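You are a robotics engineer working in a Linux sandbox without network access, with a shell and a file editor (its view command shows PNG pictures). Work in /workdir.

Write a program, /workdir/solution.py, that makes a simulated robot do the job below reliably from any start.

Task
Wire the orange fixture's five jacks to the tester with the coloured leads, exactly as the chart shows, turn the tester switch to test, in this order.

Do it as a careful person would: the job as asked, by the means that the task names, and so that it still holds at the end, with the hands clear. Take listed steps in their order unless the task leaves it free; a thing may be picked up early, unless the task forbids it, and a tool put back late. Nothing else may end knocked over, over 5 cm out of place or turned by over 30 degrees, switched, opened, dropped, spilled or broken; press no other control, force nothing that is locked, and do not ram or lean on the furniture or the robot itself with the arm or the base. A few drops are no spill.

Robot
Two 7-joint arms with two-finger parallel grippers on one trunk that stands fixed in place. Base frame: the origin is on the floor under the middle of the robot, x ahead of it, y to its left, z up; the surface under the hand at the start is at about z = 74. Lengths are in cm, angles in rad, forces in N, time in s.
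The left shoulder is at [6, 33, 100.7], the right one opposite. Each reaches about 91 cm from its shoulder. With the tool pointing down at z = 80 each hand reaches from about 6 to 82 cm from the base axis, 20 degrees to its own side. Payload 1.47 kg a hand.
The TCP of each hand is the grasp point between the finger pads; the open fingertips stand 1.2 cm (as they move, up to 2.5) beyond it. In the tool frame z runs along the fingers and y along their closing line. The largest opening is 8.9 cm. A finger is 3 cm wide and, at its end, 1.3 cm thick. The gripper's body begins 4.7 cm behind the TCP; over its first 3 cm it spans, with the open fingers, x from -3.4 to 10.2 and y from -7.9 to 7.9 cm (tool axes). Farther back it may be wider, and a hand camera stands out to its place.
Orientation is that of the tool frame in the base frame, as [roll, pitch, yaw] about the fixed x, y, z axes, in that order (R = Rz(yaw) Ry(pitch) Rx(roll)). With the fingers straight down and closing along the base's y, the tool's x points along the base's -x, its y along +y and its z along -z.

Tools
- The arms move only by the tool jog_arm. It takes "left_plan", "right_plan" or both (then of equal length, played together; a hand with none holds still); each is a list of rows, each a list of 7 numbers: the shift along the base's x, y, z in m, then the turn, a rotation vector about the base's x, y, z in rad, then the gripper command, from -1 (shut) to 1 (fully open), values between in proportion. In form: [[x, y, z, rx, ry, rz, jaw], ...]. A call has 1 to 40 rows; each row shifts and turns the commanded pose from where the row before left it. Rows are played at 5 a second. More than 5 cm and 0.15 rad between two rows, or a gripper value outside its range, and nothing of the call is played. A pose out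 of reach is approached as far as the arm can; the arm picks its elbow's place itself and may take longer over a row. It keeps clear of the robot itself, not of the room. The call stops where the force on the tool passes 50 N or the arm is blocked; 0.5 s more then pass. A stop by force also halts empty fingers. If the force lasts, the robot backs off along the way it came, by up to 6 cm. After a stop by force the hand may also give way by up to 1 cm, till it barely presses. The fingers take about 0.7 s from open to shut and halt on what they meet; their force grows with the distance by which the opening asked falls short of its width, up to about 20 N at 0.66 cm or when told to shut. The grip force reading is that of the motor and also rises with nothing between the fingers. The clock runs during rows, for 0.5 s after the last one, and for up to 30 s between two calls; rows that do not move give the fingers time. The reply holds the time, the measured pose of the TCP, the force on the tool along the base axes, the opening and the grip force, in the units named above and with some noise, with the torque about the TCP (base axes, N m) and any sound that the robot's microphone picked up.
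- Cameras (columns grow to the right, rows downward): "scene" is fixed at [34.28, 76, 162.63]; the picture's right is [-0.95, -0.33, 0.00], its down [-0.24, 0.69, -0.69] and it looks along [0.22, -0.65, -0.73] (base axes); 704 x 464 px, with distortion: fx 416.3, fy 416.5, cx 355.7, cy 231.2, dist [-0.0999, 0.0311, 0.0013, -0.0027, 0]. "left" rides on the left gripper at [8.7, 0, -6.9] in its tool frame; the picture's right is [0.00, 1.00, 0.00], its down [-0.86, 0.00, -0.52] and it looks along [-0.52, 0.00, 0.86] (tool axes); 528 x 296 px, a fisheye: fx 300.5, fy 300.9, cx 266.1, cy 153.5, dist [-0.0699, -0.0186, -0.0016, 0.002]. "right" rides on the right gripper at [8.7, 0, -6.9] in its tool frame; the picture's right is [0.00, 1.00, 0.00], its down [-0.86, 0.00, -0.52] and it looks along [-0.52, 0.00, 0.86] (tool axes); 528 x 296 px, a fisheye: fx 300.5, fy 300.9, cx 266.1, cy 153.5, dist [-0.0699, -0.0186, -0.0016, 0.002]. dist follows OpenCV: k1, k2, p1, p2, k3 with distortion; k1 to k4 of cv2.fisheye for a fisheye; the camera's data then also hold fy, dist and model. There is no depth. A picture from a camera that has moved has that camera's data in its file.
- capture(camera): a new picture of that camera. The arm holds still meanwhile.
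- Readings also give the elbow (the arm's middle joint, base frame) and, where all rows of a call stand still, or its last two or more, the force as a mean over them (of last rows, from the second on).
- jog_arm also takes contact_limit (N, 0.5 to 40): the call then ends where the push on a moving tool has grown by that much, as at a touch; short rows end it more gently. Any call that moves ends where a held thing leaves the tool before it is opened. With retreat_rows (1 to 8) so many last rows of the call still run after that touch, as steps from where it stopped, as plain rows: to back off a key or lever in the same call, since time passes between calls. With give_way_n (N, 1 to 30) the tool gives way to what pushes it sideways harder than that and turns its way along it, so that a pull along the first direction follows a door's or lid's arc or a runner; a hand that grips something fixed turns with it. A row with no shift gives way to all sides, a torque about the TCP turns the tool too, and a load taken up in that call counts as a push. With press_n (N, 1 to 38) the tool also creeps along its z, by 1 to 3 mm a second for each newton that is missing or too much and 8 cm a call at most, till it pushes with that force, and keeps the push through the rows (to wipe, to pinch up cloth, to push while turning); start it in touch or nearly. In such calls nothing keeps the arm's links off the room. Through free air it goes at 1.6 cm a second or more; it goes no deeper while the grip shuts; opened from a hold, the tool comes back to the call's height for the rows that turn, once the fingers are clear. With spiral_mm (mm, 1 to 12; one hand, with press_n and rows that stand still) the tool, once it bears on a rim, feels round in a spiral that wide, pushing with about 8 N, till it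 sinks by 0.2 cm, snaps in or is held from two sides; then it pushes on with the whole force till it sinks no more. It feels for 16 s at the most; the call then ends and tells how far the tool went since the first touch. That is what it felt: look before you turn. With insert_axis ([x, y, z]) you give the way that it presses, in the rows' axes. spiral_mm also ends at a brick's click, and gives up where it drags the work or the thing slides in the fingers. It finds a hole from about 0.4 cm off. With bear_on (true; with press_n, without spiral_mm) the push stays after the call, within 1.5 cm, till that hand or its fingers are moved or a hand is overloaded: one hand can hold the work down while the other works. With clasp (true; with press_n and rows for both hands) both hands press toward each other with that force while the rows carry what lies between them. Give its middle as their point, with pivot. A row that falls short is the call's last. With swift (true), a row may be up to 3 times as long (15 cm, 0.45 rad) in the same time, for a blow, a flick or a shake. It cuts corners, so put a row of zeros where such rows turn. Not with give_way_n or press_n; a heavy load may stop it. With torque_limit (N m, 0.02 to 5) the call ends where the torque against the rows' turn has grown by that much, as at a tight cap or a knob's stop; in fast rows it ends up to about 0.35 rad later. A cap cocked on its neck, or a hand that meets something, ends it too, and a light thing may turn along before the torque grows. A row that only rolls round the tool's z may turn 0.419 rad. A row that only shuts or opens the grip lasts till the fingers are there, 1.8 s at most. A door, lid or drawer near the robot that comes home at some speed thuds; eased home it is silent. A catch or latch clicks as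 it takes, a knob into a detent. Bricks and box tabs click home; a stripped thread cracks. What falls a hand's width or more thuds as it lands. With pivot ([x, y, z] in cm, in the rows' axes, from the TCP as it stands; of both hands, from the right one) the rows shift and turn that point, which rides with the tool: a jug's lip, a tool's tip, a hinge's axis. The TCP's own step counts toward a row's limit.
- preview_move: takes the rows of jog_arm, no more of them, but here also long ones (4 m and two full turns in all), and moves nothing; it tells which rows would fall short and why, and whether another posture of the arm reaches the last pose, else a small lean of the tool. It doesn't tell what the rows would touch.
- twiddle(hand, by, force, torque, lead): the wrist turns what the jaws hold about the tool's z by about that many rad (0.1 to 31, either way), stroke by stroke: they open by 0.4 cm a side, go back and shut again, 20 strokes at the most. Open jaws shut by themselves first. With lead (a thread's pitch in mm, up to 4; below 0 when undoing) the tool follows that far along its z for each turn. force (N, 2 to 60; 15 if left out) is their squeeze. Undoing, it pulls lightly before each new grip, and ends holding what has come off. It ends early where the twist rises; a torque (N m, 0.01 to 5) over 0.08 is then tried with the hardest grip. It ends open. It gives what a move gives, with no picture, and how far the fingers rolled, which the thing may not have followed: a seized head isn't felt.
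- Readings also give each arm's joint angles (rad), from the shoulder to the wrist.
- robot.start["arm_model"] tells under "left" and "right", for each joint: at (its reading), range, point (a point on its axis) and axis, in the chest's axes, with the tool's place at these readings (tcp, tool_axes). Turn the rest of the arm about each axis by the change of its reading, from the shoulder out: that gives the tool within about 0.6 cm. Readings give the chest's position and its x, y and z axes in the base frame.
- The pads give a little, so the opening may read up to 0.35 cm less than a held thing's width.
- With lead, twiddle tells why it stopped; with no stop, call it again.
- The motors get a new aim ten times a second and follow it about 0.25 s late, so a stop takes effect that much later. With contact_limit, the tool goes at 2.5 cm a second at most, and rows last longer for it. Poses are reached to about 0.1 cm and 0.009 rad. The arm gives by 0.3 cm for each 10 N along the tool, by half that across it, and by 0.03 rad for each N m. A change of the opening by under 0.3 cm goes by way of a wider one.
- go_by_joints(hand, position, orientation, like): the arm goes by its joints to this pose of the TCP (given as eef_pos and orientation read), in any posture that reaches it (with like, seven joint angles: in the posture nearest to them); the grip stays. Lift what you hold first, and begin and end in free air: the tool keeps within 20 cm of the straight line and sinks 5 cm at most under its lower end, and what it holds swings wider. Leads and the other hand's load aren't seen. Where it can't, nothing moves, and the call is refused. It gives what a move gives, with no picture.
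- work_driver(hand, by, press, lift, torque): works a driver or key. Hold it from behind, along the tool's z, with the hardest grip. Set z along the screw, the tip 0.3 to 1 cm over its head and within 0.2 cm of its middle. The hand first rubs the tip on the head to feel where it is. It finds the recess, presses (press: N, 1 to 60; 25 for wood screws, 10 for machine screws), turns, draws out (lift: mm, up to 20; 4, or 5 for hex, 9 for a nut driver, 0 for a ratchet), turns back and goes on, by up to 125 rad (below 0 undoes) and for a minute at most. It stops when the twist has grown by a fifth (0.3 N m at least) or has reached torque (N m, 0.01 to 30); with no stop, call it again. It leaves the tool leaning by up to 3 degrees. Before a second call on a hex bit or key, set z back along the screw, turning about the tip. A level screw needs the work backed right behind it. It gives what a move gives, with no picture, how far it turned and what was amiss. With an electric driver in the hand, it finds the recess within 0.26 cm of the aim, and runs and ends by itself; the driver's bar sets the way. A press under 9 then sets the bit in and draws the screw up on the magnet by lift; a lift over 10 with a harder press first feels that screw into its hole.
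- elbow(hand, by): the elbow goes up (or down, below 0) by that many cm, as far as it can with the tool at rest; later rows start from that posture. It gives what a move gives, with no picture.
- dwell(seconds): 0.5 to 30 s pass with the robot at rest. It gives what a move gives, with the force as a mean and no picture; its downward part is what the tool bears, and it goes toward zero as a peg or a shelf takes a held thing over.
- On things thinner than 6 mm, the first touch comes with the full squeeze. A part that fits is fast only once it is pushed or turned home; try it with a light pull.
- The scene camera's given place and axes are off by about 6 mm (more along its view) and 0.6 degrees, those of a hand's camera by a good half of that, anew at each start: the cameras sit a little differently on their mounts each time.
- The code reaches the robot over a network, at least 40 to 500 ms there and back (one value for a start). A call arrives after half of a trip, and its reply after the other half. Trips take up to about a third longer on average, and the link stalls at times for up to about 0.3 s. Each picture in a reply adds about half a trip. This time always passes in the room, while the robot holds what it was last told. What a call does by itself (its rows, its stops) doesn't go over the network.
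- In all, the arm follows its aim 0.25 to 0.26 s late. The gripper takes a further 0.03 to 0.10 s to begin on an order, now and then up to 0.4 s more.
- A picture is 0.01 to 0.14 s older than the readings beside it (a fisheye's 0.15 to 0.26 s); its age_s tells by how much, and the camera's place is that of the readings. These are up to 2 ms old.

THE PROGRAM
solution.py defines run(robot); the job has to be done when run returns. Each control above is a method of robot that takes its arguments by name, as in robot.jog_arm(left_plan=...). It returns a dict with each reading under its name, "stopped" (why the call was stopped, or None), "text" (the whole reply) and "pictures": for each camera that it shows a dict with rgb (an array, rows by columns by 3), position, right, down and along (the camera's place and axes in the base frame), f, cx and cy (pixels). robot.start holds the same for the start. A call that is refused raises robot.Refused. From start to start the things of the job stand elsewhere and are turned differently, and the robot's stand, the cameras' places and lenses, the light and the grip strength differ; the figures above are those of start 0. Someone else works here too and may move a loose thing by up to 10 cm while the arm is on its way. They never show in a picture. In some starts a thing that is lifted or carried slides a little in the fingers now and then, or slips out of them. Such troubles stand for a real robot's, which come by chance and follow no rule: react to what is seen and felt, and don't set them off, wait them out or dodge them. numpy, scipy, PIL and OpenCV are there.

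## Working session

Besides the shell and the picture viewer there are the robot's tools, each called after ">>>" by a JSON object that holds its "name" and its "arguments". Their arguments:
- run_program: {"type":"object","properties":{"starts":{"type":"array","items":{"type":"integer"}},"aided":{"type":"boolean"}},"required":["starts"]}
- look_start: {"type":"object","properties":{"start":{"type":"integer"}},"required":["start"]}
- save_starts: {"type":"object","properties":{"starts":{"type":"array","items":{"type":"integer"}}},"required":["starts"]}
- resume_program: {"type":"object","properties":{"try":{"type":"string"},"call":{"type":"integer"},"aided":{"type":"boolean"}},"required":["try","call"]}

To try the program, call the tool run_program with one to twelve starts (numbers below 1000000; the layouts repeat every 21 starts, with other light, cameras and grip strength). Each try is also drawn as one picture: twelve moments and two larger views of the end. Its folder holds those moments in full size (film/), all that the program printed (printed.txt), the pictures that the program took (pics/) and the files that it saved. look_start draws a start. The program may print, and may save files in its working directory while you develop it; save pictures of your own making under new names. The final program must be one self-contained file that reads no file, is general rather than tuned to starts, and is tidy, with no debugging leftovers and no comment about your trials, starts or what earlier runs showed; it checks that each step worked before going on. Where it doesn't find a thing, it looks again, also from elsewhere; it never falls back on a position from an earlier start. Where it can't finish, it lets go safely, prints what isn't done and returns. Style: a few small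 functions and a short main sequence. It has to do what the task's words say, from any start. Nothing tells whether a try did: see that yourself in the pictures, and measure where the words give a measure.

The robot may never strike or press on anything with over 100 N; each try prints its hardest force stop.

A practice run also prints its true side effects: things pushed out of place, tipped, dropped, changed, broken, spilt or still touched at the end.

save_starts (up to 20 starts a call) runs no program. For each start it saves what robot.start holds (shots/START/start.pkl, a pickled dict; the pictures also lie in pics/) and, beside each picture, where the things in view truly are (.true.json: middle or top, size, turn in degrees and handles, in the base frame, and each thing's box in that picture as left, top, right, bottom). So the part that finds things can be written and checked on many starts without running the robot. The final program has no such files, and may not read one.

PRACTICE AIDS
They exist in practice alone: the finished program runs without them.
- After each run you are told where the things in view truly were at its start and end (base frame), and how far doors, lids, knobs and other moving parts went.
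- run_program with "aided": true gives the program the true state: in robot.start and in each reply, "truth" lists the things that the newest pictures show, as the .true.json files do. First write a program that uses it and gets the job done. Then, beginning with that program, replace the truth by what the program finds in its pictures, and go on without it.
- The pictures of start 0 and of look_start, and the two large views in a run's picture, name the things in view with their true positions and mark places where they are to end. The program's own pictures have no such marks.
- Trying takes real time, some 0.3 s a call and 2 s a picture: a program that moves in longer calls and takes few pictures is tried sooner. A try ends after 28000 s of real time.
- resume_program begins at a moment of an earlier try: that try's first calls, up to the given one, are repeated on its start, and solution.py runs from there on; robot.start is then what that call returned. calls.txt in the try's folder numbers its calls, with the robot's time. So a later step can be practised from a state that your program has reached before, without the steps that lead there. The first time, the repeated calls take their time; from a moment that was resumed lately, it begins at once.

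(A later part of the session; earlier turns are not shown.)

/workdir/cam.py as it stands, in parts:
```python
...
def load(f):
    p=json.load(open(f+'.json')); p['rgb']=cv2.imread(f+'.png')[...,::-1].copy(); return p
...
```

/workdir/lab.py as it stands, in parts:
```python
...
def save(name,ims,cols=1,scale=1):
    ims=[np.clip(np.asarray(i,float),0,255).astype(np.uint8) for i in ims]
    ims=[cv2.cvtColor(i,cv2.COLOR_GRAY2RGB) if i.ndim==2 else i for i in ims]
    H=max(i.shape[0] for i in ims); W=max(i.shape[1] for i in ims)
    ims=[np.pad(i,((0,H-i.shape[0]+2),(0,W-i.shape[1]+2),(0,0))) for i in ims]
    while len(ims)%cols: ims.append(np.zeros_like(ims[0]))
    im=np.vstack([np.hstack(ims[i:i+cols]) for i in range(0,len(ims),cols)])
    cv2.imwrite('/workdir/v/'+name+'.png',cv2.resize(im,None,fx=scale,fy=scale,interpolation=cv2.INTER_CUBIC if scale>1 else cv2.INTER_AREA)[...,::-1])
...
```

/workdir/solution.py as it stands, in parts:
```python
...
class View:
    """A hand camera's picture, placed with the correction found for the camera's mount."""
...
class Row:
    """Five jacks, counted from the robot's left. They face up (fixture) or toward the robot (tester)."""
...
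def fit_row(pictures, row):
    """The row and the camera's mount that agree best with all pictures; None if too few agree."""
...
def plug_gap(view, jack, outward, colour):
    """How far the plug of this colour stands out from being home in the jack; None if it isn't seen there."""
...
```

>>> {"name": "run_program", "arguments": {"starts": [150,151,152,153,154,155,156,157,158,159,161,162]}}

```text
start 150: the program ran to its end; ended at 817 s after 510 calls; force stops 0; side effects: none; picture: runs/040_start150/film.png
truly, at the start (base frame, cm): red test lead middle [52.6, 5.8, 74.2]; red plug middle [52.6, 31.7, 74.6], turned -177.0 degrees; red plug middle [52.6, -20.1, 74.6], turned -2.0 degrees; yellow test lead middle [46.6, 14.4, 74.2]; yellow plug middle [47.6, 40.2, 74.6], turned 178.0 degrees; yellow plug middle [45.5, -11.5, 74.6], turned -12.0 degrees; green test lead middle [60.0, 10.1, 74.2]; green plug middle [60.3, 36.0, 74.6], turned -1.0 degrees; green plug middle [60.7, -15.8, 74.6], turned -172.0 degrees; blue test lead middle [49.6, 6.4, 74.2]; blue plug middle [49.8, 32.3, 74.6], turned -1.0 degrees; blue plug middle [49.4, -19.5, 74.6], turned -1.0 degrees; white test lead middle [57.7, 3.0, 74.2]; white plug middle [55.9, 28.9, 74.6], turned 4.0 degrees; white plug middle [59.5, -22.8, 74.6], turned 5.0 degrees; tester switch middle [72.8, -7.0, 83.7], turned to 0.0 degrees (shut 0.0, open 90.0)
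truly, at the end (base frame, cm): red test lead middle [61.1, 11.2, 80.8]; red plug middle [67.1, 29.4, 79.4], turned 153.0 degrees; red plug middle [66.4, -2.8, 77.8], turned 90.0 degrees; yellow test lead middle [61.3, 5.5, 79.8]; yellow plug middle [67.1, 25.2, 79.4], turned -41.0 degrees; yellow plug middle [66.4, -11.2, 77.8], turned 97.0 degrees; green test lead middle [62.0, 8.6, 80.8]; green plug middle [67.1, 21.0, 79.4], turned 107.0 degrees; green plug middle [66.4, 1.4, 77.8], turned -89.0 degrees; blue test lead middle [59.7, -0.2, 79.1]; blue plug middle [67.1, 16.8, 79.4], turned -28.0 degrees; blue plug middle [66.4, -15.4, 77.8], turned 169.0 degrees; white test lead middle [62.9, 0.5, 79.4]; white plug middle [67.1, 12.6, 79.4], turned 22.0 degrees; white plug middle [66.4, -7.0, 77.8], turned 92.0 degrees; tester switch middle [72.8, -7.0, 83.7], turned to 90.0 degrees (shut 0.0, open 90.0)
truly, parts that move: tester switch turns from 0 (shut) to 90 (open) degrees: 0 at the start, 0 to 90 on the way, 90 at the end
Trying again, as the fingers did not get down beside the white plug.
Trying again, as the fingers did not get down beside the white plug.
The leads are wired as the chart shows, and the switch is at TEST.

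start 151: the program ran to its end; ended at 989 s after 537 calls; force stops 0; side effects: none; picture: runs/040_start151/film.png
truly, at the start (base frame, cm): red test lead middle [54.1, 6.0, 74.3]; red plug middle [49.5, 31.5, 74.6], turned -170.0 degrees; red plug middle [59.3, -19.3, 74.6], turned 6.0 degrees; yellow test lead middle [40.6, -1.3, 74.3]; yellow plug middle [38.2, 24.4, 74.6], turned -177.0 degrees; yellow plug middle [41.4, -26.9, 74.6], turned -8.0 degrees; green test lead middle [57.1, -1.1, 74.2]; green plug middle [55.5, 24.7, 74.6], turned 3.0 degrees; green plug middle [58.6, -27.0, 74.6], turned -175.0 degrees; blue test lead middle [40.8, -0.7, 74.2]; blue plug middle [42.8, 24.7, 74.6], turned -11.0 degrees; blue plug middle [38.1, -25.7, 74.6], turned -176.0 degrees; white test lead middle [50.7, -6.1, 74.4]; white plug middle [56.7, 18.9, 74.8], turned 173.0 degrees; white plug middle [48.1, -31.8, 74.6], turned -4.0 degrees; tester switch middle [67.8, -17.0, 83.7], turned to 0.0 degrees (shut 0.0, open 90.0)
truly, at the end (base frame, cm): red test lead middle [56.2, 3.9, 79.6]; red plug middle [62.1, 19.4, 79.4], turned -29.0 degrees; red plug middle [61.4, -12.8, 77.8], turned 95.0 degrees; yellow test lead middle [55.4, -3.6, 79.6]; yellow plug middle [62.1, 15.2, 79.4], turned -46.0 degrees; yellow plug middle [61.4, -21.2, 77.8], turned 92.0 degrees; green test lead middle [57.4, -1.6, 79.9]; green plug middle [62.1, 11.0, 79.4], turned 97.0 degrees; green plug middle [61.4, -8.6, 77.8], turned -88.0 degrees; blue test lead middle [54.8, -9.8, 79.0]; blue plug middle [62.1, 6.8, 79.4], turned -21.0 degrees; blue plug middle [61.4, -25.4, 77.8], turned 100.0 degrees; white test lead middle [55.0, -6.5, 78.9]; white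 plug middle [62.1, 2.6, 79.4], turned -41.0 degrees; white plug middle [61.4, -17.0, 77.8], turned 106.0 degrees; tester switch middle [67.8, -17.0, 83.7], turned to 90.0 degrees (shut 0.0, open 90.0)
truly, parts that move: tester switch turns from 0 (shut) to 90 (open) degrees: 0 at the start, 0 to 90 on the way, 90 at the end
Trying again, as the fingers did not get down beside the white plug.
Trying again, as the fingers did not get down beside the white plug.
The leads are wired as the chart shows, and the switch is at TEST.

start 152: the program ran to its end; ended at 714 s after 429 calls; force stops 0; side effects: none; picture: runs/040_start152/film.png
truly, at the start (base frame, cm): red test lead middle [52.6, 5.8, 74.2]; red plug middle [52.6, 31.7, 74.6], turned -177.0 degrees; red plug middle [52.6, -20.1, 74.6], turned -2.0 degrees; yellow test lead middle [44.0, 12.8, 74.2]; yellow plug middle [45.3, 38.6, 74.6], turned 178.0 degrees; yellow plug middle [42.8, -13.1, 74.6], turned -12.0 degrees; green test lead middle [61.8, 13.9, 74.2]; green plug middle [60.9, 39.8, 74.6], turned 3.0 degrees; green plug middle [63.7, -11.9, 74.6], turned 4.0 degrees; blue test lead middle [47.9, 4.0, 74.2]; blue plug middle [48.1, 29.9, 74.6], turned 0.0 degrees; blue plug middle [47.8, -21.9, 74.6], turned -1.0 degrees; white test lead middle [58.3, 3.5, 74.2]; white plug middle [56.6, 29.3, 74.6], turned 3.0 degrees; white plug middle [60.0, -22.3, 74.6], turned 4.0 degrees; tester switch middle [72.8, -7.0, 83.7], turned to 0.0 degrees (shut 0.0, open 90.0)
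truly, at the end (base frame, cm): red test lead middle [60.7, 12.3, 80.4]; red plug middle [67.1, 29.4, 79.4], turned -135.0 degrees; red plug middle [66.4, -2.8, 77.8], turned -84.0 degrees; yellow test lead middle [61.0, 6.6, 79.5]; yellow plug middle [67.1, 25.2, 79.5], turned -28.0 degrees; yellow plug middle [66.4, -11.2, 77.8], turned 116.0 degrees; green test lead middle [64.2, 12.2, 79.4]; green plug middle [67.1, 21.0, 79.4], turned 73.0 degrees; green plug middle [66.4, 1.4, 77.8], turned -90.0 degrees; blue test lead middle [60.4, 0.0, 79.2]; blue plug middle [67.1, 16.8, 79.4], turned -46.0 degrees; blue plug middle [66.4, -15.4, 77.8], turned 93.0 degrees; white test lead middle [62.6, 4.2, 78.4]; white plug middle [67.1, 12.6, 79.4], turned 5.0 degrees; white plug middle [66.4, -7.0, 77.8], turned 103.0 degrees; tester switch middle [72.8, -7.0, 83.7], turned to 90.0 degrees (shut 0.0, open 90.0)
truly, parts that move: tester switch turns from 0 (shut) to 90 (open) degrees: 0 at the start, 0 to 90 on the way, 90 at the end
The leads are wired as the chart shows, and the switch is at TEST.

start 153: the program ran to its end; ended at 656 s after 384 calls; force stops 0; side effects: none; picture: runs/040_start153/film.png
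truly, at the start (base frame, cm): red test lead middle [52.3, 5.5, 74.2]; red plug middle [52.3, 31.4, 74.6], turned -177.0 degrees; red plug middle [52.3, -20.4, 74.6], turned -1.0 degrees; yellow test lead middle [49.7, 19.0, 74.2]; yellow plug middle [48.6, 44.9, 74.6], turned -177.0 degrees; yellow plug middle [50.7, -6.9, 74.6], turned -1.0 degrees; green test lead middle [61.0, 9.2, 74.2]; green plug middle [60.1, 35.1, 74.6], turned 2.0 degrees; green plug middle [61.9, -16.7, 74.6], turned -178.0 degrees; blue test lead middle [47.8, 10.7, 74.2]; blue plug middle [46.7, 36.6, 74.6], turned 2.0 degrees; blue plug middle [48.9, -15.2, 74.6], turned 2.0 degrees; white test lead middle [57.2, 13.5, 74.2]; white plug middle [56.9, 39.4, 74.6], turned 0.0 degrees; white plug middle [57.6, -12.3, 74.6], turned 1.0 degrees; tester switch middle [72.8, -7.0, 83.7], turned to 0.0 degrees (shut 0.0, open 90.0)
truly, at the end (base frame, cm): red test lead middle [62.1, 11.3, 79.2]; red plug middle [67.1, 29.4, 79.4], turned 108.0 degrees; red plug middle [66.4, -2.8, 77.8], turned 67.0 degrees; yellow test lead middle [60.8, 6.5, 78.5]; yellow plug middle [67.1, 25.2, 79.4], turned -31.0 degrees; yellow plug middle [66.4, -11.2, 77.8], turned 109.0 degrees; green test lead middle [63.3, 7.1, 79.4]; green plug middle [67.1, 21.0, 79.4], turned 150.0 degrees; green plug middle [66.4, 1.4, 77.8], turned -89.0 degrees; blue test lead middle [60.4, 0.3, 78.7]; blue plug middle [67.1, 16.8, 79.4], turned -27.0 degrees; blue plug middle [66.4, -15.4, 77.8], turned 100.0 degrees; white test lead middle [63.3, 3.6, 78.9]; white plug middle [67.1, 12.6, 79.4], turned -5.0 degrees; white plug middle [66.4, -7.0, 77.8], turned 94.0 degrees; tester switch middle [72.8, -7.0, 83.7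], turned to 90.0 degrees (shut 0.0, open 90.0)
truly, parts that move: tester switch turns from 0 (shut) to 90 (open) degrees: 0 at the start, 0 to 90 on the way, 90 at the end
The leads are wired as the chart shows, and the switch is at TEST.

start 154: the program ran to its end; ended at 732 s after 407 calls; force stops 0; side effects: none; picture: runs/040_start154/film.png
truly, at the start (base frame, cm): red test lead middle [47.5, 18.0, 74.2]; red plug middle [47.6, 43.9, 74.6], turned -177.0 degrees; red plug middle [47.4, -7.9, 74.6], turned -7.0 degrees; yellow test lead middle [44.2, 27.0, 74.2]; yellow plug middle [47.4, 52.7, 74.6], turned 172.0 degrees; yellow plug middle [43.0, 1.1, 74.6], turned 2.0 degrees; green test lead middle [56.2, 22.7, 74.2]; green plug middle [54.3, 48.5, 74.6], turned 4.0 degrees; green plug middle [58.1, -3.1, 74.6], turned -176.0 degrees; blue test lead middle [39.8, 13.3, 74.2]; blue plug middle [38.1, 39.1, 74.6], turned 4.0 degrees; blue plug middle [41.7, -12.6, 74.6], turned 4.0 degrees; white test lead middle [51.0, 17.6, 74.2]; white plug middle [51.1, 43.5, 74.6], turned -1.0 degrees; white plug middle [51.0, -8.3, 74.6], turned 0.0 degrees; tester switch middle [67.8, 3.0, 83.7], turned to 0.0 degrees (shut 0.0, open 90.0)
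truly, at the end (base frame, cm): red test lead middle [55.6, 21.6, 79.6]; red plug middle [62.1, 39.4, 79.4], turned -165.0 degrees; red plug middle [61.4, 7.2, 77.8], turned 92.0 degrees; yellow test lead middle [56.1, 16.7, 79.3]; yellow plug middle [62.1, 35.2, 79.4], turned -48.0 degrees; yellow plug middle [61.4, -1.2, 77.8], turned 92.0 degrees; green test lead middle [57.6, 19.9, 80.1]; green plug middle [62.1, 31.0, 79.4], turned -95.0 degrees; green plug middle [61.4, 11.4, 77.8], turned 90.0 degrees; blue test lead middle [55.8, 10.1, 79.3]; blue plug middle [62.1, 26.8, 79.4], turned -28.0 degrees; blue plug middle [61.4, -5.4, 77.8], turned 93.0 degrees; white test lead middle [55.7, 13.0, 79.1]; white plug middle [62.1, 22.6, 79.4], turned -26.0 degrees; white plug middle [61.4, 3.0, 77.8], turned 97.0 degrees; tester switch middle [67.8, 3.0, 83.7], turned to 90.0 degrees (shut 0.0, open 90.0)
truly, parts that move: tester switch turns from 0 (shut) to 90 (open) degrees: 0 at the start, 0 to 90 on the way, 90 at the end
The leads are wired as the chart shows, and the switch is at TEST.

start 155: the program ran to its end; ended at 691 s after 426 calls; force stops 0; side effects: none; picture: runs/040_start155/film.png
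truly, at the start (base frame, cm): red test lead middle [53.0, 6.1, 74.2]; red plug middle [53.2, 32.0, 74.6], turned -177.0 degrees; red plug middle [52.9, -19.8, 74.6], turned -2.0 degrees; yellow test lead middle [44.9, 10.6, 74.2]; yellow plug middle [46.1, 36.5, 74.6], turned 178.0 degrees; yellow plug middle [43.7, -15.2, 74.6], turned -12.0 degrees; green test lead middle [61.8, 14.3, 74.2]; green plug middle [60.4, 40.2, 74.6], turned 3.0 degrees; green plug middle [63.2, -11.5, 74.6], turned -177.0 degrees; blue test lead middle [48.5, 12.5, 74.2]; blue plug middle [49.8, 38.4, 74.6], turned -3.0 degrees; blue plug middle [47.2, -13.3, 74.6], turned -3.0 degrees; white test lead middle [59.2, 6.8, 74.2]; white plug middle [56.3, 32.5, 74.6], turned 5.0 degrees; white plug middle [62.2, -19.0, 74.6], turned 6.0 degrees; tester switch middle [72.8, -7.0, 83.7], turned to 0.0 degrees (shut 0.0, open 90.0)
truly, at the end (base frame, cm): red test lead middle [61.2, 11.6, 80.0]; red plug middle [67.1, 29.4, 79.4], turned 153.0 degrees; red plug middle [66.4, -2.8, 77.8], turned 87.0 degrees; yellow test lead middle [60.9, 7.6, 78.0]; yellow plug middle [67.1, 25.2, 79.4], turned -27.0 degrees; yellow plug middle [66.4, -11.1, 77.8], turned 94.0 degrees; green test lead middle [62.9, 10.6, 80.8]; green plug middle [67.1, 21.0, 79.4], turned -161.0 degrees; green plug middle [66.4, 1.4, 77.8], turned 90.0 degrees; blue test lead middle [60.8, 0.2, 79.5]; blue plug middle [67.1, 16.8, 79.4], turned -28.0 degrees; blue plug middle [66.4, -15.4, 77.8], turned 96.0 degrees; white test lead middle [59.6, 4.1, 77.8]; white plug middle [67.1, 12.6, 79.4], turned -26.0 degrees; white plug middle [66.4, -7.0, 77.8], turned 136.0 degrees; tester switch middle [72.8, -7.0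, 83.7], turned to 90.0 degrees (shut 0.0, open 90.0)
truly, parts that move: tester switch turns from 0 (shut) to 90 (open) degrees: 0 at the start, 0 to 90 on the way, 90 at the end
The leads are wired as the chart shows, and the switch is at TEST.

start 156: the program ran to its end; ended at 900 s after 470 calls; force stops 0; side effects: none; picture: runs/040_start156/film.png
truly, at the start (base frame, cm): red test lead middle [47.6, 15.8, 74.2]; red plug middle [47.6, 41.7, 74.6], turned -177.0 degrees; red plug middle [47.6, -10.1, 74.6], turned -2.0 degrees; yellow test lead middle [40.5, 16.4, 74.2]; yellow plug middle [40.6, 42.3, 74.6], turned -180.0 degrees; yellow plug middle [40.3, -9.5, 74.6], turned -10.0 degrees; green test lead middle [57.6, 19.7, 74.2]; green plug middle [55.5, 45.5, 74.6], turned -173.0 degrees; green plug middle [60.1, -6.1, 74.6], turned 4.0 degrees; blue test lead middle [43.5, 18.7, 74.2]; blue plug middle [43.8, 44.6, 74.6], turned -1.0 degrees; blue plug middle [43.2, -7.2, 74.6], turned -1.0 degrees; white test lead middle [51.1, 18.2, 74.2]; white plug middle [51.1, 44.1, 74.6], turned -1.0 degrees; white plug middle [51.1, -7.7, 74.6], turned 0.0 degrees; tester switch middle [67.8, 3.0, 83.7], turned to 0.0 degrees (shut 0.0, open 90.0)
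truly, at the end (base frame, cm): red test lead middle [57.1, 22.6, 80.3]; red plug middle [62.1, 39.4, 79.4], turned -157.0 degrees; red plug middle [61.4, 7.2, 77.8], turned 73.0 degrees; yellow test lead middle [56.7, 16.6, 79.2]; yellow plug middle [62.1, 35.2, 79.4], turned -30.0 degrees; yellow plug middle [61.4, -1.2, 77.8], turned -91.0 degrees; green test lead middle [55.1, 18.3, 78.5]; green plug middle [62.1, 31.0, 79.4], turned 9.0 degrees; green plug middle [61.4, 11.4, 77.8], turned -99.0 degrees; blue test lead middle [54.4, 11.8, 77.2]; blue plug middle [62.1, 26.8, 79.4], turned -24.0 degrees; blue plug middle [61.4, -5.4, 77.8], turned 120.0 degrees; white test lead middle [57.2, 14.0, 78.9]; white plug middle [62.1, 22.6, 79.4], turned -26.0 degrees; white plug middle [61.4, 3.0, 77.8], turned 94.0 degrees; tester switch middle [67.8, 3.0, 83.7], turned to 90.0 degrees (shut 0.0, open 90.0)
truly, parts that move: tester switch turns from 0 (shut) to 90 (open) degrees: 0 at the start, 0 to 90 on the way, 90 at the end
The leads are wired as the chart shows, and the switch is at TEST.

start 157: the program ran to its end; ended at 1203 s after 689 calls; force stops 0; side effects: none; picture: runs/040_start157/film.png
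truly, at the start (base frame, cm): red test lead middle [52.6, 5.8, 74.2]; red plug middle [52.6, 31.7, 74.6], turned -177.0 degrees; red plug middle [52.6, -20.1, 74.6], turned -2.0 degrees; yellow test lead middle [45.4, 15.7, 74.2]; yellow plug middle [44.9, 41.6, 74.6], turned -178.0 degrees; yellow plug middle [45.9, -10.2, 74.6], turned -8.0 degrees; green test lead middle [59.7, 10.8, 74.2]; green plug middle [58.9, 36.6, 74.6], turned 1.0 degrees; green plug middle [60.6, -15.1, 74.6], turned -178.0 degrees; blue test lead middle [48.9, 4.6, 74.2]; blue plug middle [49.1, 30.5, 74.6], turned -1.0 degrees; blue plug middle [48.7, -21.3, 74.6], turned -1.0 degrees; white test lead middle [55.8, 6.1, 74.2]; white plug middle [56.0, 32.0, 74.6], turned -2.0 degrees; white plug middle [55.6, -19.8, 74.6], turned -1.0 degrees; tester switch middle [72.8, -7.0, 83.7], turned to 0.0 degrees (shut 0.0, open 90.0)
truly, at the end (base frame, cm): red test lead middle [63.2, 11.8, 79.5]; red plug middle [67.1, 29.4, 79.4], turned 172.0 degrees; red plug middle [66.4, -2.8, 77.8], turned -85.0 degrees; yellow test lead middle [60.8, 6.5, 78.5]; yellow plug middle [67.1, 25.2, 79.4], turned -27.0 degrees; yellow plug middle [66.4, -11.2, 77.8], turned -92.0 degrees; green test lead middle [63.7, 11.5, 77.2]; green plug middle [67.1, 21.0, 79.4], turned 130.0 degrees; green plug middle [66.4, 1.4, 77.8], turned 78.0 degrees; blue test lead middle [61.6, 4.0, 77.9]; blue plug middle [67.1, 16.8, 79.4], turned 134.0 degrees; blue plug middle [66.4, -15.4, 77.8], turned 95.0 degrees; white test lead middle [63.2, 3.6, 78.7]; white plug middle [67.1, 12.6, 79.4], turned -26.0 degrees; white plug middle [66.4, -7.0, 77.8], turned 97.0 degrees; tester switch middle [72.8, -7.0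, 83.7], turned to 90.0 degrees (shut 0.0, open 90.0)
truly, parts that move: tester switch turns from 0 (shut) to 90 (open) degrees: 0 at the start, 0 to 90 on the way, 90 at the end
Trying again, as the blue plug did not snap into its jack.
Trying again, as the blue plug did not snap into its jack.
Trying again, as the green plug did not snap into its jack.
Trying again, as the fingers did not get down beside the red plug.
Trying again, as the fingers did not get down beside the red plug.
The leads are wired as the chart shows, and the switch is at TEST.

start 158: the program ran to its end; ended at 845 s after 420 calls; force stops 0; side effects: none; picture: runs/040_start158/film.png
truly, at the start (base frame, cm): red test lead middle [60.4, 15.7, 74.2]; red plug middle [56.5, 41.2, 74.6], turned -170.0 degrees; red plug middle [64.1, -9.9, 74.6], turned -170.0 degrees; yellow test lead middle [44.7, 5.0, 74.2]; yellow plug middle [45.2, 30.9, 74.6], turned 180.0 degrees; yellow plug middle [44.2, -20.9, 74.6], turned -10.0 degrees; green test lead middle [60.5, 6.2, 74.3]; green plug middle [59.4, 32.0, 74.6], turned 2.0 degrees; green plug middle [62.3, -19.6, 74.6], turned -177.0 degrees; blue test lead middle [49.4, 10.0, 74.2]; blue plug middle [50.6, 35.9, 74.6], turned -3.0 degrees; blue plug middle [48.2, -15.9, 74.6], turned -3.0 degrees; white test lead middle [57.0, 4.8, 74.2]; white plug middle [56.1, 30.7, 74.6], turned 1.0 degrees; white plug middle [57.9, -21.1, 74.6], turned 2.0 degrees; tester switch middle [72.8, -7.0, 83.7], turned to 0.0 degrees (shut 0.0, open 90.0)
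truly, at the end (base frame, cm): red test lead middle [61.4, 12.9, 79.2]; red plug middle [67.1, 29.4, 79.4], turned -163.0 degrees; red plug middle [66.4, -2.8, 77.8], turned 90.0 degrees; yellow test lead middle [59.5, 6.5, 80.0]; yellow plug middle [67.1, 25.2, 79.4], turned -29.0 degrees; yellow plug middle [66.4, -11.1, 77.8], turned 102.0 degrees; green test lead middle [61.4, 8.7, 79.6]; green plug middle [67.1, 21.0, 79.4], turned 41.0 degrees; green plug middle [66.4, 1.4, 77.8], turned -90.0 degrees; blue test lead middle [59.3, 0.7, 77.4]; blue plug middle [67.1, 16.8, 79.4], turned -32.0 degrees; blue plug middle [66.4, -15.4, 77.8], turned 96.0 degrees; white test lead middle [60.9, 3.2, 79.0]; white plug middle [67.1, 12.6, 79.4], turned -27.0 degrees; white plug middle [66.4, -7.0, 77.8], turned 104.0 degrees; tester switch middle [72.8, -7.0, 83.7], turned to 90.0 degrees (shut 0.0, open 90.0)
truly, parts that move: tester switch turns from 0 (shut) to 90 (open) degrees: 0 at the start, 0 to 90 on the way, 90 at the end
The leads are wired as the chart shows, and the switch is at TEST.

start 159: the program ran to its end; ended at 787 s after 429 calls; force stops 0; side effects: none; picture: runs/040_start159/film.png
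truly, at the start (base frame, cm): red test lead middle [52.6, 10.2, 74.2]; red plug middle [52.6, 36.1, 74.6], turned -177.0 degrees; red plug middle [52.6, -15.7, 74.6], turned -2.0 degrees; yellow test lead middle [43.7, 11.5, 74.2]; yellow plug middle [43.0, 37.4, 74.6], turned -178.0 degrees; yellow plug middle [44.5, -14.4, 74.6], turned -8.0 degrees; green test lead middle [62.0, 12.4, 74.2]; green plug middle [62.6, 38.3, 74.6], turned 0.0 degrees; green plug middle [60.8, -13.5, 74.6], turned 175.0 degrees; blue test lead middle [47.9, 10.9, 74.2]; blue plug middle [46.1, 36.7, 74.6], turned 4.0 degrees; blue plug middle [49.6, -14.9, 74.6], turned 3.0 degrees; white test lead middle [61.7, 14.0, 74.3]; white plug middle [57.1, 39.5, 74.6], turned 10.0 degrees; white plug middle [66.6, -11.4, 74.6], turned -170.0 degrees; tester switch middle [72.8, -7.0, 83.7], turned to 0.0 degrees (shut 0.0, open 90.0)
truly, at the end (base frame, cm): red test lead middle [60.1, 12.9, 78.9]; red plug middle [67.1, 29.4, 79.4], turned -41.0 degrees; red plug middle [66.4, -2.8, 77.8], turned -91.0 degrees; yellow test lead middle [60.4, 6.6, 79.7]; yellow plug middle [67.1, 25.2, 79.4], turned -41.0 degrees; yellow plug middle [66.3, -11.2, 77.8], turned 96.0 degrees; green test lead middle [60.4, 9.3, 78.3]; green plug middle [67.1, 21.0, 79.4], turned 22.0 degrees; green plug middle [66.4, 1.4, 77.8], turned -91.0 degrees; blue test lead middle [59.2, 0.4, 78.6]; blue plug middle [67.1, 16.8, 79.4], turned -48.0 degrees; blue plug middle [66.4, -15.4, 77.8], turned 94.0 degrees; white test lead middle [59.5, 4.7, 77.4]; white plug middle [67.1, 12.6, 79.4], turned -18.0 degrees; white plug middle [66.4, -7.0, 77.8], turned -91.0 degrees; tester switch middle [72.8, -7.0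, 83.7], turned to 90.0 degrees (shut 0.0, open 90.0)
truly, parts that move: tester switch turns from 0 (shut) to 90 (open) degrees: 0 at the start, 0 to 90 on the way, 90 at the end
The leads are wired as the chart shows, and the switch is at TEST.

start 161: the program ran to its end; ended at 883 s after 451 calls; force stops 0; side effects: none; picture: runs/040_start161/film.png
truly, at the start (base frame, cm): red test lead middle [60.8, 16.7, 74.2]; red plug middle [56.3, 42.1, 74.6], turned -167.0 degrees; red plug middle [65.8, -8.7, 74.6], turned -167.0 degrees; yellow test lead middle [49.8, 19.3, 74.2]; yellow plug middle [49.0, 45.0, 74.6], turned -179.0 degrees; yellow plug middle [48.2, -6.2, 74.6], turned -14.0 degrees; green test lead middle [62.7, 6.4, 74.3]; green plug middle [60.4, 32.2, 74.6], turned -170.0 degrees; green plug middle [65.3, -19.3, 74.6], turned 5.0 degrees; blue test lead middle [47.5, 4.3, 74.3]; blue plug middle [52.2, 29.1, 74.6], turned -34.0 degrees; blue plug middle [46.8, -21.4, 74.6], turned 177.0 degrees; white test lead middle [52.4, 3.5, 74.2]; white plug middle [54.5, 29.3, 74.6], turned -5.0 degrees; white plug middle [50.1, -22.3, 74.6], turned -42.0 degrees; tester switch middle [72.8, -7.0, 83.7], turned to 0.0 degrees (shut 0.0, open 90.0)
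truly, at the end (base frame, cm): red test lead middle [62.7, 13.5, 79.0]; red plug middle [67.1, 29.4, 79.4], turned -31.0 degrees; red plug middle [66.4, -2.8, 77.8], turned 94.0 degrees; yellow test lead middle [61.4, 6.8, 78.7]; yellow plug middle [67.1, 25.2, 79.4], turned -41.0 degrees; yellow plug middle [66.4, -11.2, 77.8], turned 94.0 degrees; green test lead middle [58.7, 9.4, 78.1]; green plug middle [67.1, 21.0, 79.4], turned -6.0 degrees; green plug middle [66.4, 1.4, 77.8], turned 92.0 degrees; blue test lead middle [60.8, 0.2, 79.4]; blue plug middle [67.1, 16.8, 79.4], turned -4.0 degrees; blue plug middle [66.4, -15.4, 77.8], turned -92.0 degrees; white test lead middle [60.6, 1.6, 77.8]; white plug middle [67.1, 12.6, 79.4], turned -17.0 degrees; white plug middle [66.4, -7.0, 77.8], turned 95.0 degrees; tester switch middle [72.8, -7.0, 83.7], turned to 90.0 degrees (shut 0.0, open 90.0)
truly, parts that move: tester switch turns from 0 (shut) to 90 (open) degrees: 0 at the start, 0 to 90 on the way, 90 at the end
Trying again, as the white plug did not come between the fingers.
The leads are wired as the chart shows, and the switch is at TEST.

start 162: the program ran to its end; ended at 845 s after 441 calls; force stops 0; side effects: none; picture: runs/040_start162/film.png
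truly, at the start (base frame, cm): red test lead middle [52.8, 3.5, 74.2]; red plug middle [52.3, 29.4, 74.6], turned -176.0 degrees; red plug middle [53.2, -22.4, 74.6], turned 0.0 degrees; yellow test lead middle [44.5, 3.3, 74.2]; yellow plug middle [44.1, 29.2, 74.6], turned 2.0 degrees; yellow plug middle [44.5, -22.6, 74.6], turned -180.0 degrees; green test lead middle [61.9, 10.8, 74.2]; green plug middle [60.7, 36.6, 74.6], turned 2.0 degrees; green plug middle [63.1, -15.1, 74.6], turned -177.0 degrees; blue test lead middle [46.1, 10.8, 74.2]; blue plug middle [44.6, 36.7, 74.6], turned 4.0 degrees; blue plug middle [47.6, -15.0, 74.6], turned 3.0 degrees; white test lead middle [56.1, 11.4, 74.2]; white plug middle [57.3, 37.3, 74.6], turned -4.0 degrees; white plug middle [55.0, -14.5, 74.6], turned -3.0 degrees; tester switch middle [72.8, -7.0, 83.7], turned to 0.0 degrees (shut 0.0, open 90.0)
truly, at the end (base frame, cm): red test lead middle [60.6, 12.4, 81.4]; red plug middle [67.1, 29.4, 79.4], turned 172.0 degrees; red plug middle [66.4, -2.8, 77.8], turned 84.0 degrees; yellow test lead middle [61.3, 6.6, 79.2]; yellow plug middle [67.1, 25.2, 79.4], turned -28.0 degrees; yellow plug middle [66.4, -11.2, 77.8], turned -91.0 degrees; green test lead middle [62.4, 8.2, 80.1]; green plug middle [67.1, 21.0, 79.4], turned -105.0 degrees; green plug middle [66.4, 1.4, 77.8], turned 90.0 degrees; blue test lead middle [60.5, 0.0, 79.4]; blue plug middle [67.1, 16.8, 79.4], turned -28.0 degrees; blue plug middle [66.4, -15.4, 77.8], turned 96.0 degrees; white test lead middle [59.5, 3.8, 77.3]; white plug middle [67.1, 12.6, 79.4], turned -28.0 degrees; white plug middle [66.4, -7.0, 77.8], turned 93.0 degrees; tester switch middle [72.8, -7.0, 83.7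], turned to 90.0 degrees (shut 0.0, open 90.0)
truly, parts that move: tester switch turns from 0 (shut) to 90 (open) degrees: 0 at the start, 0 to 90 on the way, 90 at the end
Trying again, as the fingers did not get down beside the green plug.
The leads are wired as the chart shows, and the switch is at TEST.
```

View /workdir/runs/040_start152/film.png

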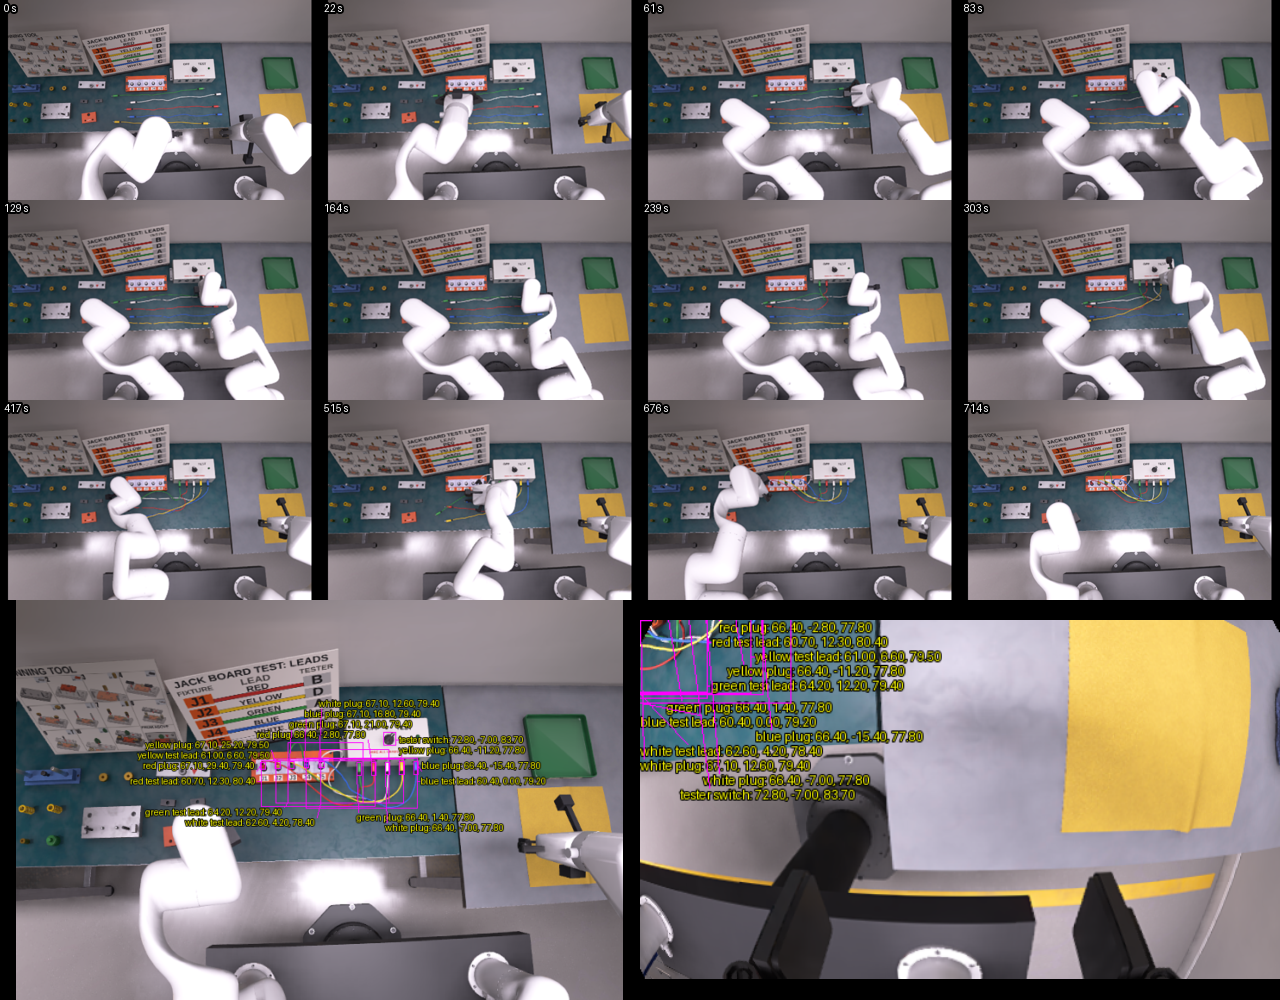

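View /workdir/runs/040_start157/film.png

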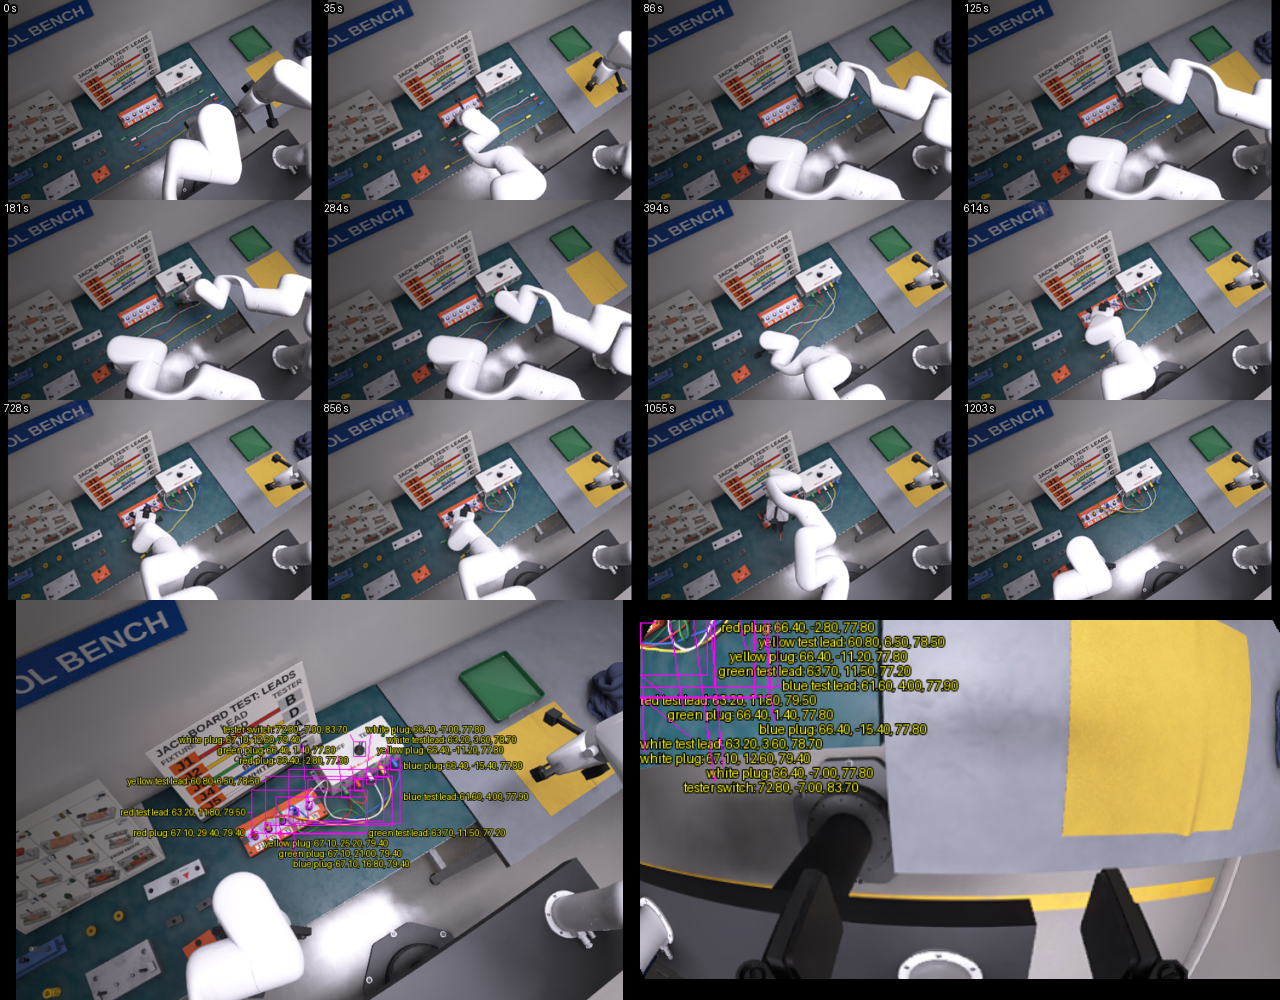

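```bash
cd /workdir; ls runs/040_start152 runs/040_start152/film; ls runs/040_start152/pics | tail -12; head -c 1500 runs/040_start152/calls.txt; for d in runs/040_*; do echo $d $(grep -ci 'thud' $d/calls.txt); done
```

```text
runs/040_start152:
calls.txt
film
film.png
pics
printed.txt
solution.py

runs/040_start152/film:
00_0s.png
01_22s.png
02_61s.png
03_83s.png
04_129s.png
05_164s.png
06_239s.png
07_303s.png
08_417s.png
09_515s.png
10_676s.png
11_714s.png
450_left.json
450_left.png
453_left.json
453_left.png
457_left.json
457_left.png
461_right.json
461_right.png
466_right.json
466_right.png
476_right.json
476_right.png
1 1.4 s jog_arm
2 2.5 s dwell
3 2.6 s capture
4 5.5 s jog_arm
5 6.6 s dwell
6 6.7 s capture
7 11.4 s jog_arm
8 13.0 s jog_arm
9 14.1 s dwell
10 14.2 s capture
11 16.6 s jog_arm
12 17.6 s dwell
13 17.7 s capture
14 20.9 s jog_arm
15 22.0 s dwell
16 22.1 s capture
17 24.4 s jog_arm
18 25.4 s dwell
19 25.5 s capture
20 29.1 s jog_arm
21 30.2 s dwell
22 30.3 s capture
23 33.6 s jog_arm
24 34.7 s dwell
25 34.8 s capture
26 38.0 s jog_arm
27 39.1 s dwell
28 39.2 s capture
29 41.9 s jog_arm
30 42.9 s dwell
31 43.0 s capture
32 45.2 s jog_arm
33 47.8 s jog_arm
34 51.9 s jog_arm
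35 53.0 s dwell
36 53.1 s capture
37 54.7 s jog_arm
38 56.7 s jog_arm
39 57.8 s dwell
40 57.9 s capture
41 60.5 s jog_arm
42 61.5 s dwell
43 61.6 s capture
44 66.3 s jog_arm
45 68.1 s jog_arm
46 69.2 s dwell
47 69.3 s capture
48 70.7 s jog_arm
49 71.8 s dwell
50 71.9 s capture
51 77.2 s jog_arm
52 78.3 s dwell
53 78.4 s capture
54 81.7 s jog_arm
55 82.8 s dwell
56 82.9 s capture
57 85.2 s jog_arm
58 86.3 s dwell
59 86.4 s capture
60 90.0 s jog_arm
61 91.0 s dwell
62 91.1 s capture
63 93.4 s jog_arm
64 97.8 s jog_arm
65 100.3 s jog_arm
66 103.5 s jog_arm
67 104.9 s jog_arm
68 106.1 s jog_arm
69 107.5 s jog_arm
70 108.6 s dwell
71 108.7 s capture
72 112.0 s jog_arm
73 113.1 s dwell
74 113.2 s capture
75 115.6 s jog_arm
76 116.7 s dwell
77 116.8 s capture
78 120.3 s jog_arm
79 121.4 s dwell
80 121.5 s capture
81 125.3 s jog_arm
82 128.6 s jog_arm
83 130.2 s jog_arm
84 131.1 s jog_arm
85 132.2 s jog_arm
86 133.2 sruns/040_start150 0
runs/040_start151 0
runs/040_start152 0
runs/040_start153 0
runs/040_start154 0
runs/040_start155 0
runs/040_start156 0
runs/040_start157 0
runs/040_start158 0
runs/040_start159 0
runs/040_start161 0
runs/040_start162 0
```

```bash
cd /workdir && ls runs/040_start152/pics/*.png | head -8; python3 - <<'EOF'
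from PIL import Image
import glob
p=sorted(glob.glob('runs/040_start152/pics/*.png'))
lefts=[x for x in p if 'left' in x]; rights=[x for x in p if 'right' in x]
print(lefts[:5], lefts[-3:], rights[-3:])
sel=[lefts[3], lefts[-1], rights[-3], rights[-1]]
W=Image.new('RGB',(1584,888))
for i,f in enumerate(sel):
    W.paste(Image.open(f).convert('RGB').resize((792,444),Image.LANCZOS),((i%2)*792,(i//2)*444))
W.save('v/end152.png')
EOF
```

```text
runs/040_start152/pics/000_left.png
runs/040_start152/pics/000_right.png
runs/040_start152/pics/000_scene.png
runs/040_start152/pics/003_right.png
runs/040_start152/pics/007_right.png
runs/040_start152/pics/012_left.png
runs/040_start152/pics/016_left.png
runs/040_start152/pics/020_left.png
['runs/040_start152/pics/000_left.png', 'runs/040_start152/pics/012_left.png', 'runs/040_start152/pics/016_left.png', 'runs/040_start152/pics/020_left.png', 'runs/040_start152/pics/023_left.png'] ['runs/040_start152/pics/450_left.png', 'runs/040_start152/pics/453_left.png', 'runs/040_start152/pics/457_left.png'] ['runs/040_start152/pics/461_right.png', 'runs/040_start152/pics/466_right.png', 'runs/040_start152/pics/476_right.png']
```

View /workdir/v/end152.png

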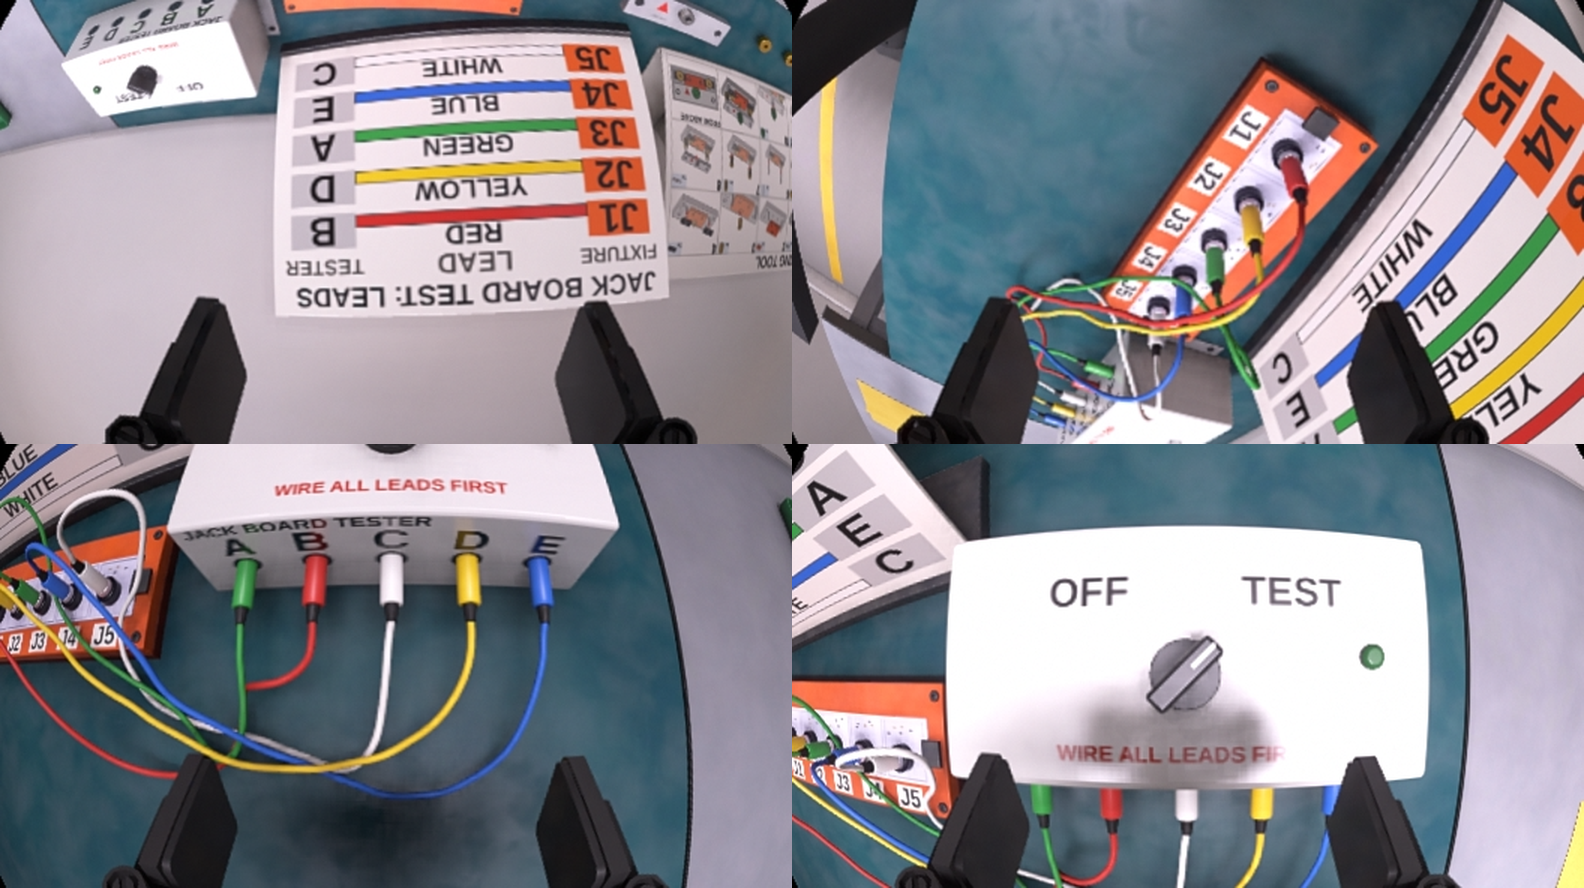

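```bash
cd /workdir && cat runs/040_start152/pics/457_left.json | head -c 700; echo; timeout 300 python3 - <<'EOF'
import json, glob, numpy as np
from PIL import Image
import solution as S
d='runs/040_start152/pics/'
def pic(f):
    j=json.load(open(f[:-4]+'.json')); j['rgb']=np.array(Image.open(f).convert('RGB')); return j
lefts=sorted(glob.glob(d+'*_left.png'))
row=S.Row(True,[67.1,21.0,78.3],0)
fit=S.fit_row([pic(f) for f in lefts[4:9]],row)
row,mount=fit; print(row.middle.round(2),round(row.yaw,2),round(row.pitch,3))
for f in lefts[-4:]:
    v=S.View(pic(f),mount)
    print(f[-12:],[None if g is None else round(g,2) for g in (S.plug_gap(v,row.jacks[k],S.UP,c) for k,c in enumerate(S.COLOURS))])
W=Image.new('RGB',(1584,444))
for i,f in enumerate(['466_right.png','476_right.png']):
    W.paste(Image.open(d+f).convert('RGB').resize((792,444),Image.LANCZOS),(i*792,0))
W.save('v/lamp152.png')
EOF
```

```text
{"position": [54.98, 39.18, 100.33], "right": [0.8672, 0.498, -0.0009], "down": [0.3752, -0.6521, 0.6588], "along": [0.3275, -0.5716, -0.7523], "f": 300.5, "cx": 266.1, "cy": 153.5, "fy": 300.9, "dist": [-0.0699, -0.0186, -0.0016, 0.002], "model": "fisheye", "age_s": 0.22}
[67.14 21.11 78.31] 0.13 4.2
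432_left.png [None, 0.25, 0.1, None, None]
450_left.png [0.05, 0.1, 0.0, None, 0.05]
453_left.png [-0.05, 0.05, -0.05, None, 0.0]
457_left.png [0.05, 0.15, 0.05, None, None]
```

View /workdir/v/lamp152.png

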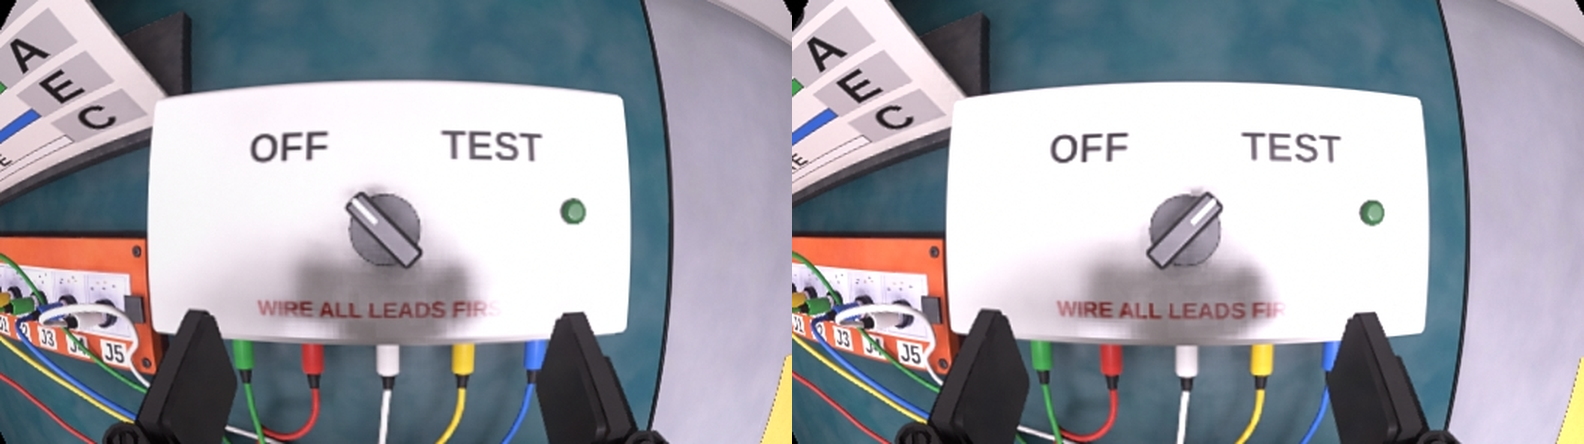

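```bash
cd /workdir && timeout 500 python3 - <<'EOF'
import glob, numpy as np
from PIL import Image
runs=sorted(glob.glob('runs/040_*'))+sorted(glob.glob('runs/039_*'))
tiles=[]
for r in runs:
    p=sorted(glob.glob(r+'/pics/*_right.png'), key=lambda f:int(f.split('/')[-1].split('_')[0]))
    if len(p)<3: continue
    t=Image.new('RGB',(260,180))
    for i,f in enumerate(p[-2:]):
        t.paste(Image.open(f).convert('RGB').crop((190,100,450,190)),(0,90*i))
    tiles.append(t)
W=Image.new('RGB',(6*264,186*((len(tiles)+5)//6)))
for i,t in enumerate(tiles): W.paste(t,((i%6)*264,(i//6)*186))
W.save('v/lamps.png'); print(len(tiles))
EOF
sed -n '385,429p' runs/040_start152/calls.txt | tr '\n' ';'
```

```text
24
385 636.9 s capture;386 638.3 s jog_arm;387 641.6 s jog_arm;388 643.2 s jog_arm;389 644.4 s jog_arm;390 645.4 s jog_arm;391 646.6 s jog_arm;392 650.2 s jog_arm;393 651.6 s jog_arm;394 653.0 s jog_arm;395 657.5 s jog_arm;396 661.0 s jog_arm;397 662.2 s jog_arm;398 663.9 s jog_arm;399 665.7 s jog_arm;400 668.0 s jog_arm;401 669.1 s dwell;402 669.2 s capture;403 670.8 s jog_arm;404 671.9 s dwell;405 672.0 s capture;406 674.5 s jog_arm;407 675.6 s dwell;408 675.6 s capture;409 677.7 s jog_arm;410 680.7 s jog_arm;411 681.8 s dwell;412 681.9 s capture;413 682.8 s jog_arm;414 685.7 s jog_arm;415 689.7 s jog_arm;416 690.8 s dwell;417 690.9 s capture;418 693.2 s jog_arm;419 695.8 s jog_arm;420 697.4 s jog_arm;421 698.6 s jog_arm;422 701.8 s jog_arm;423 703.6 s jog_arm;424 705.4 s jog_arm;425 707.5 s jog_arm;426 708.6 s dwell;427 708.7 s capture;428 713.0 s jog_arm;429 713.8 s jog_arm;
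```

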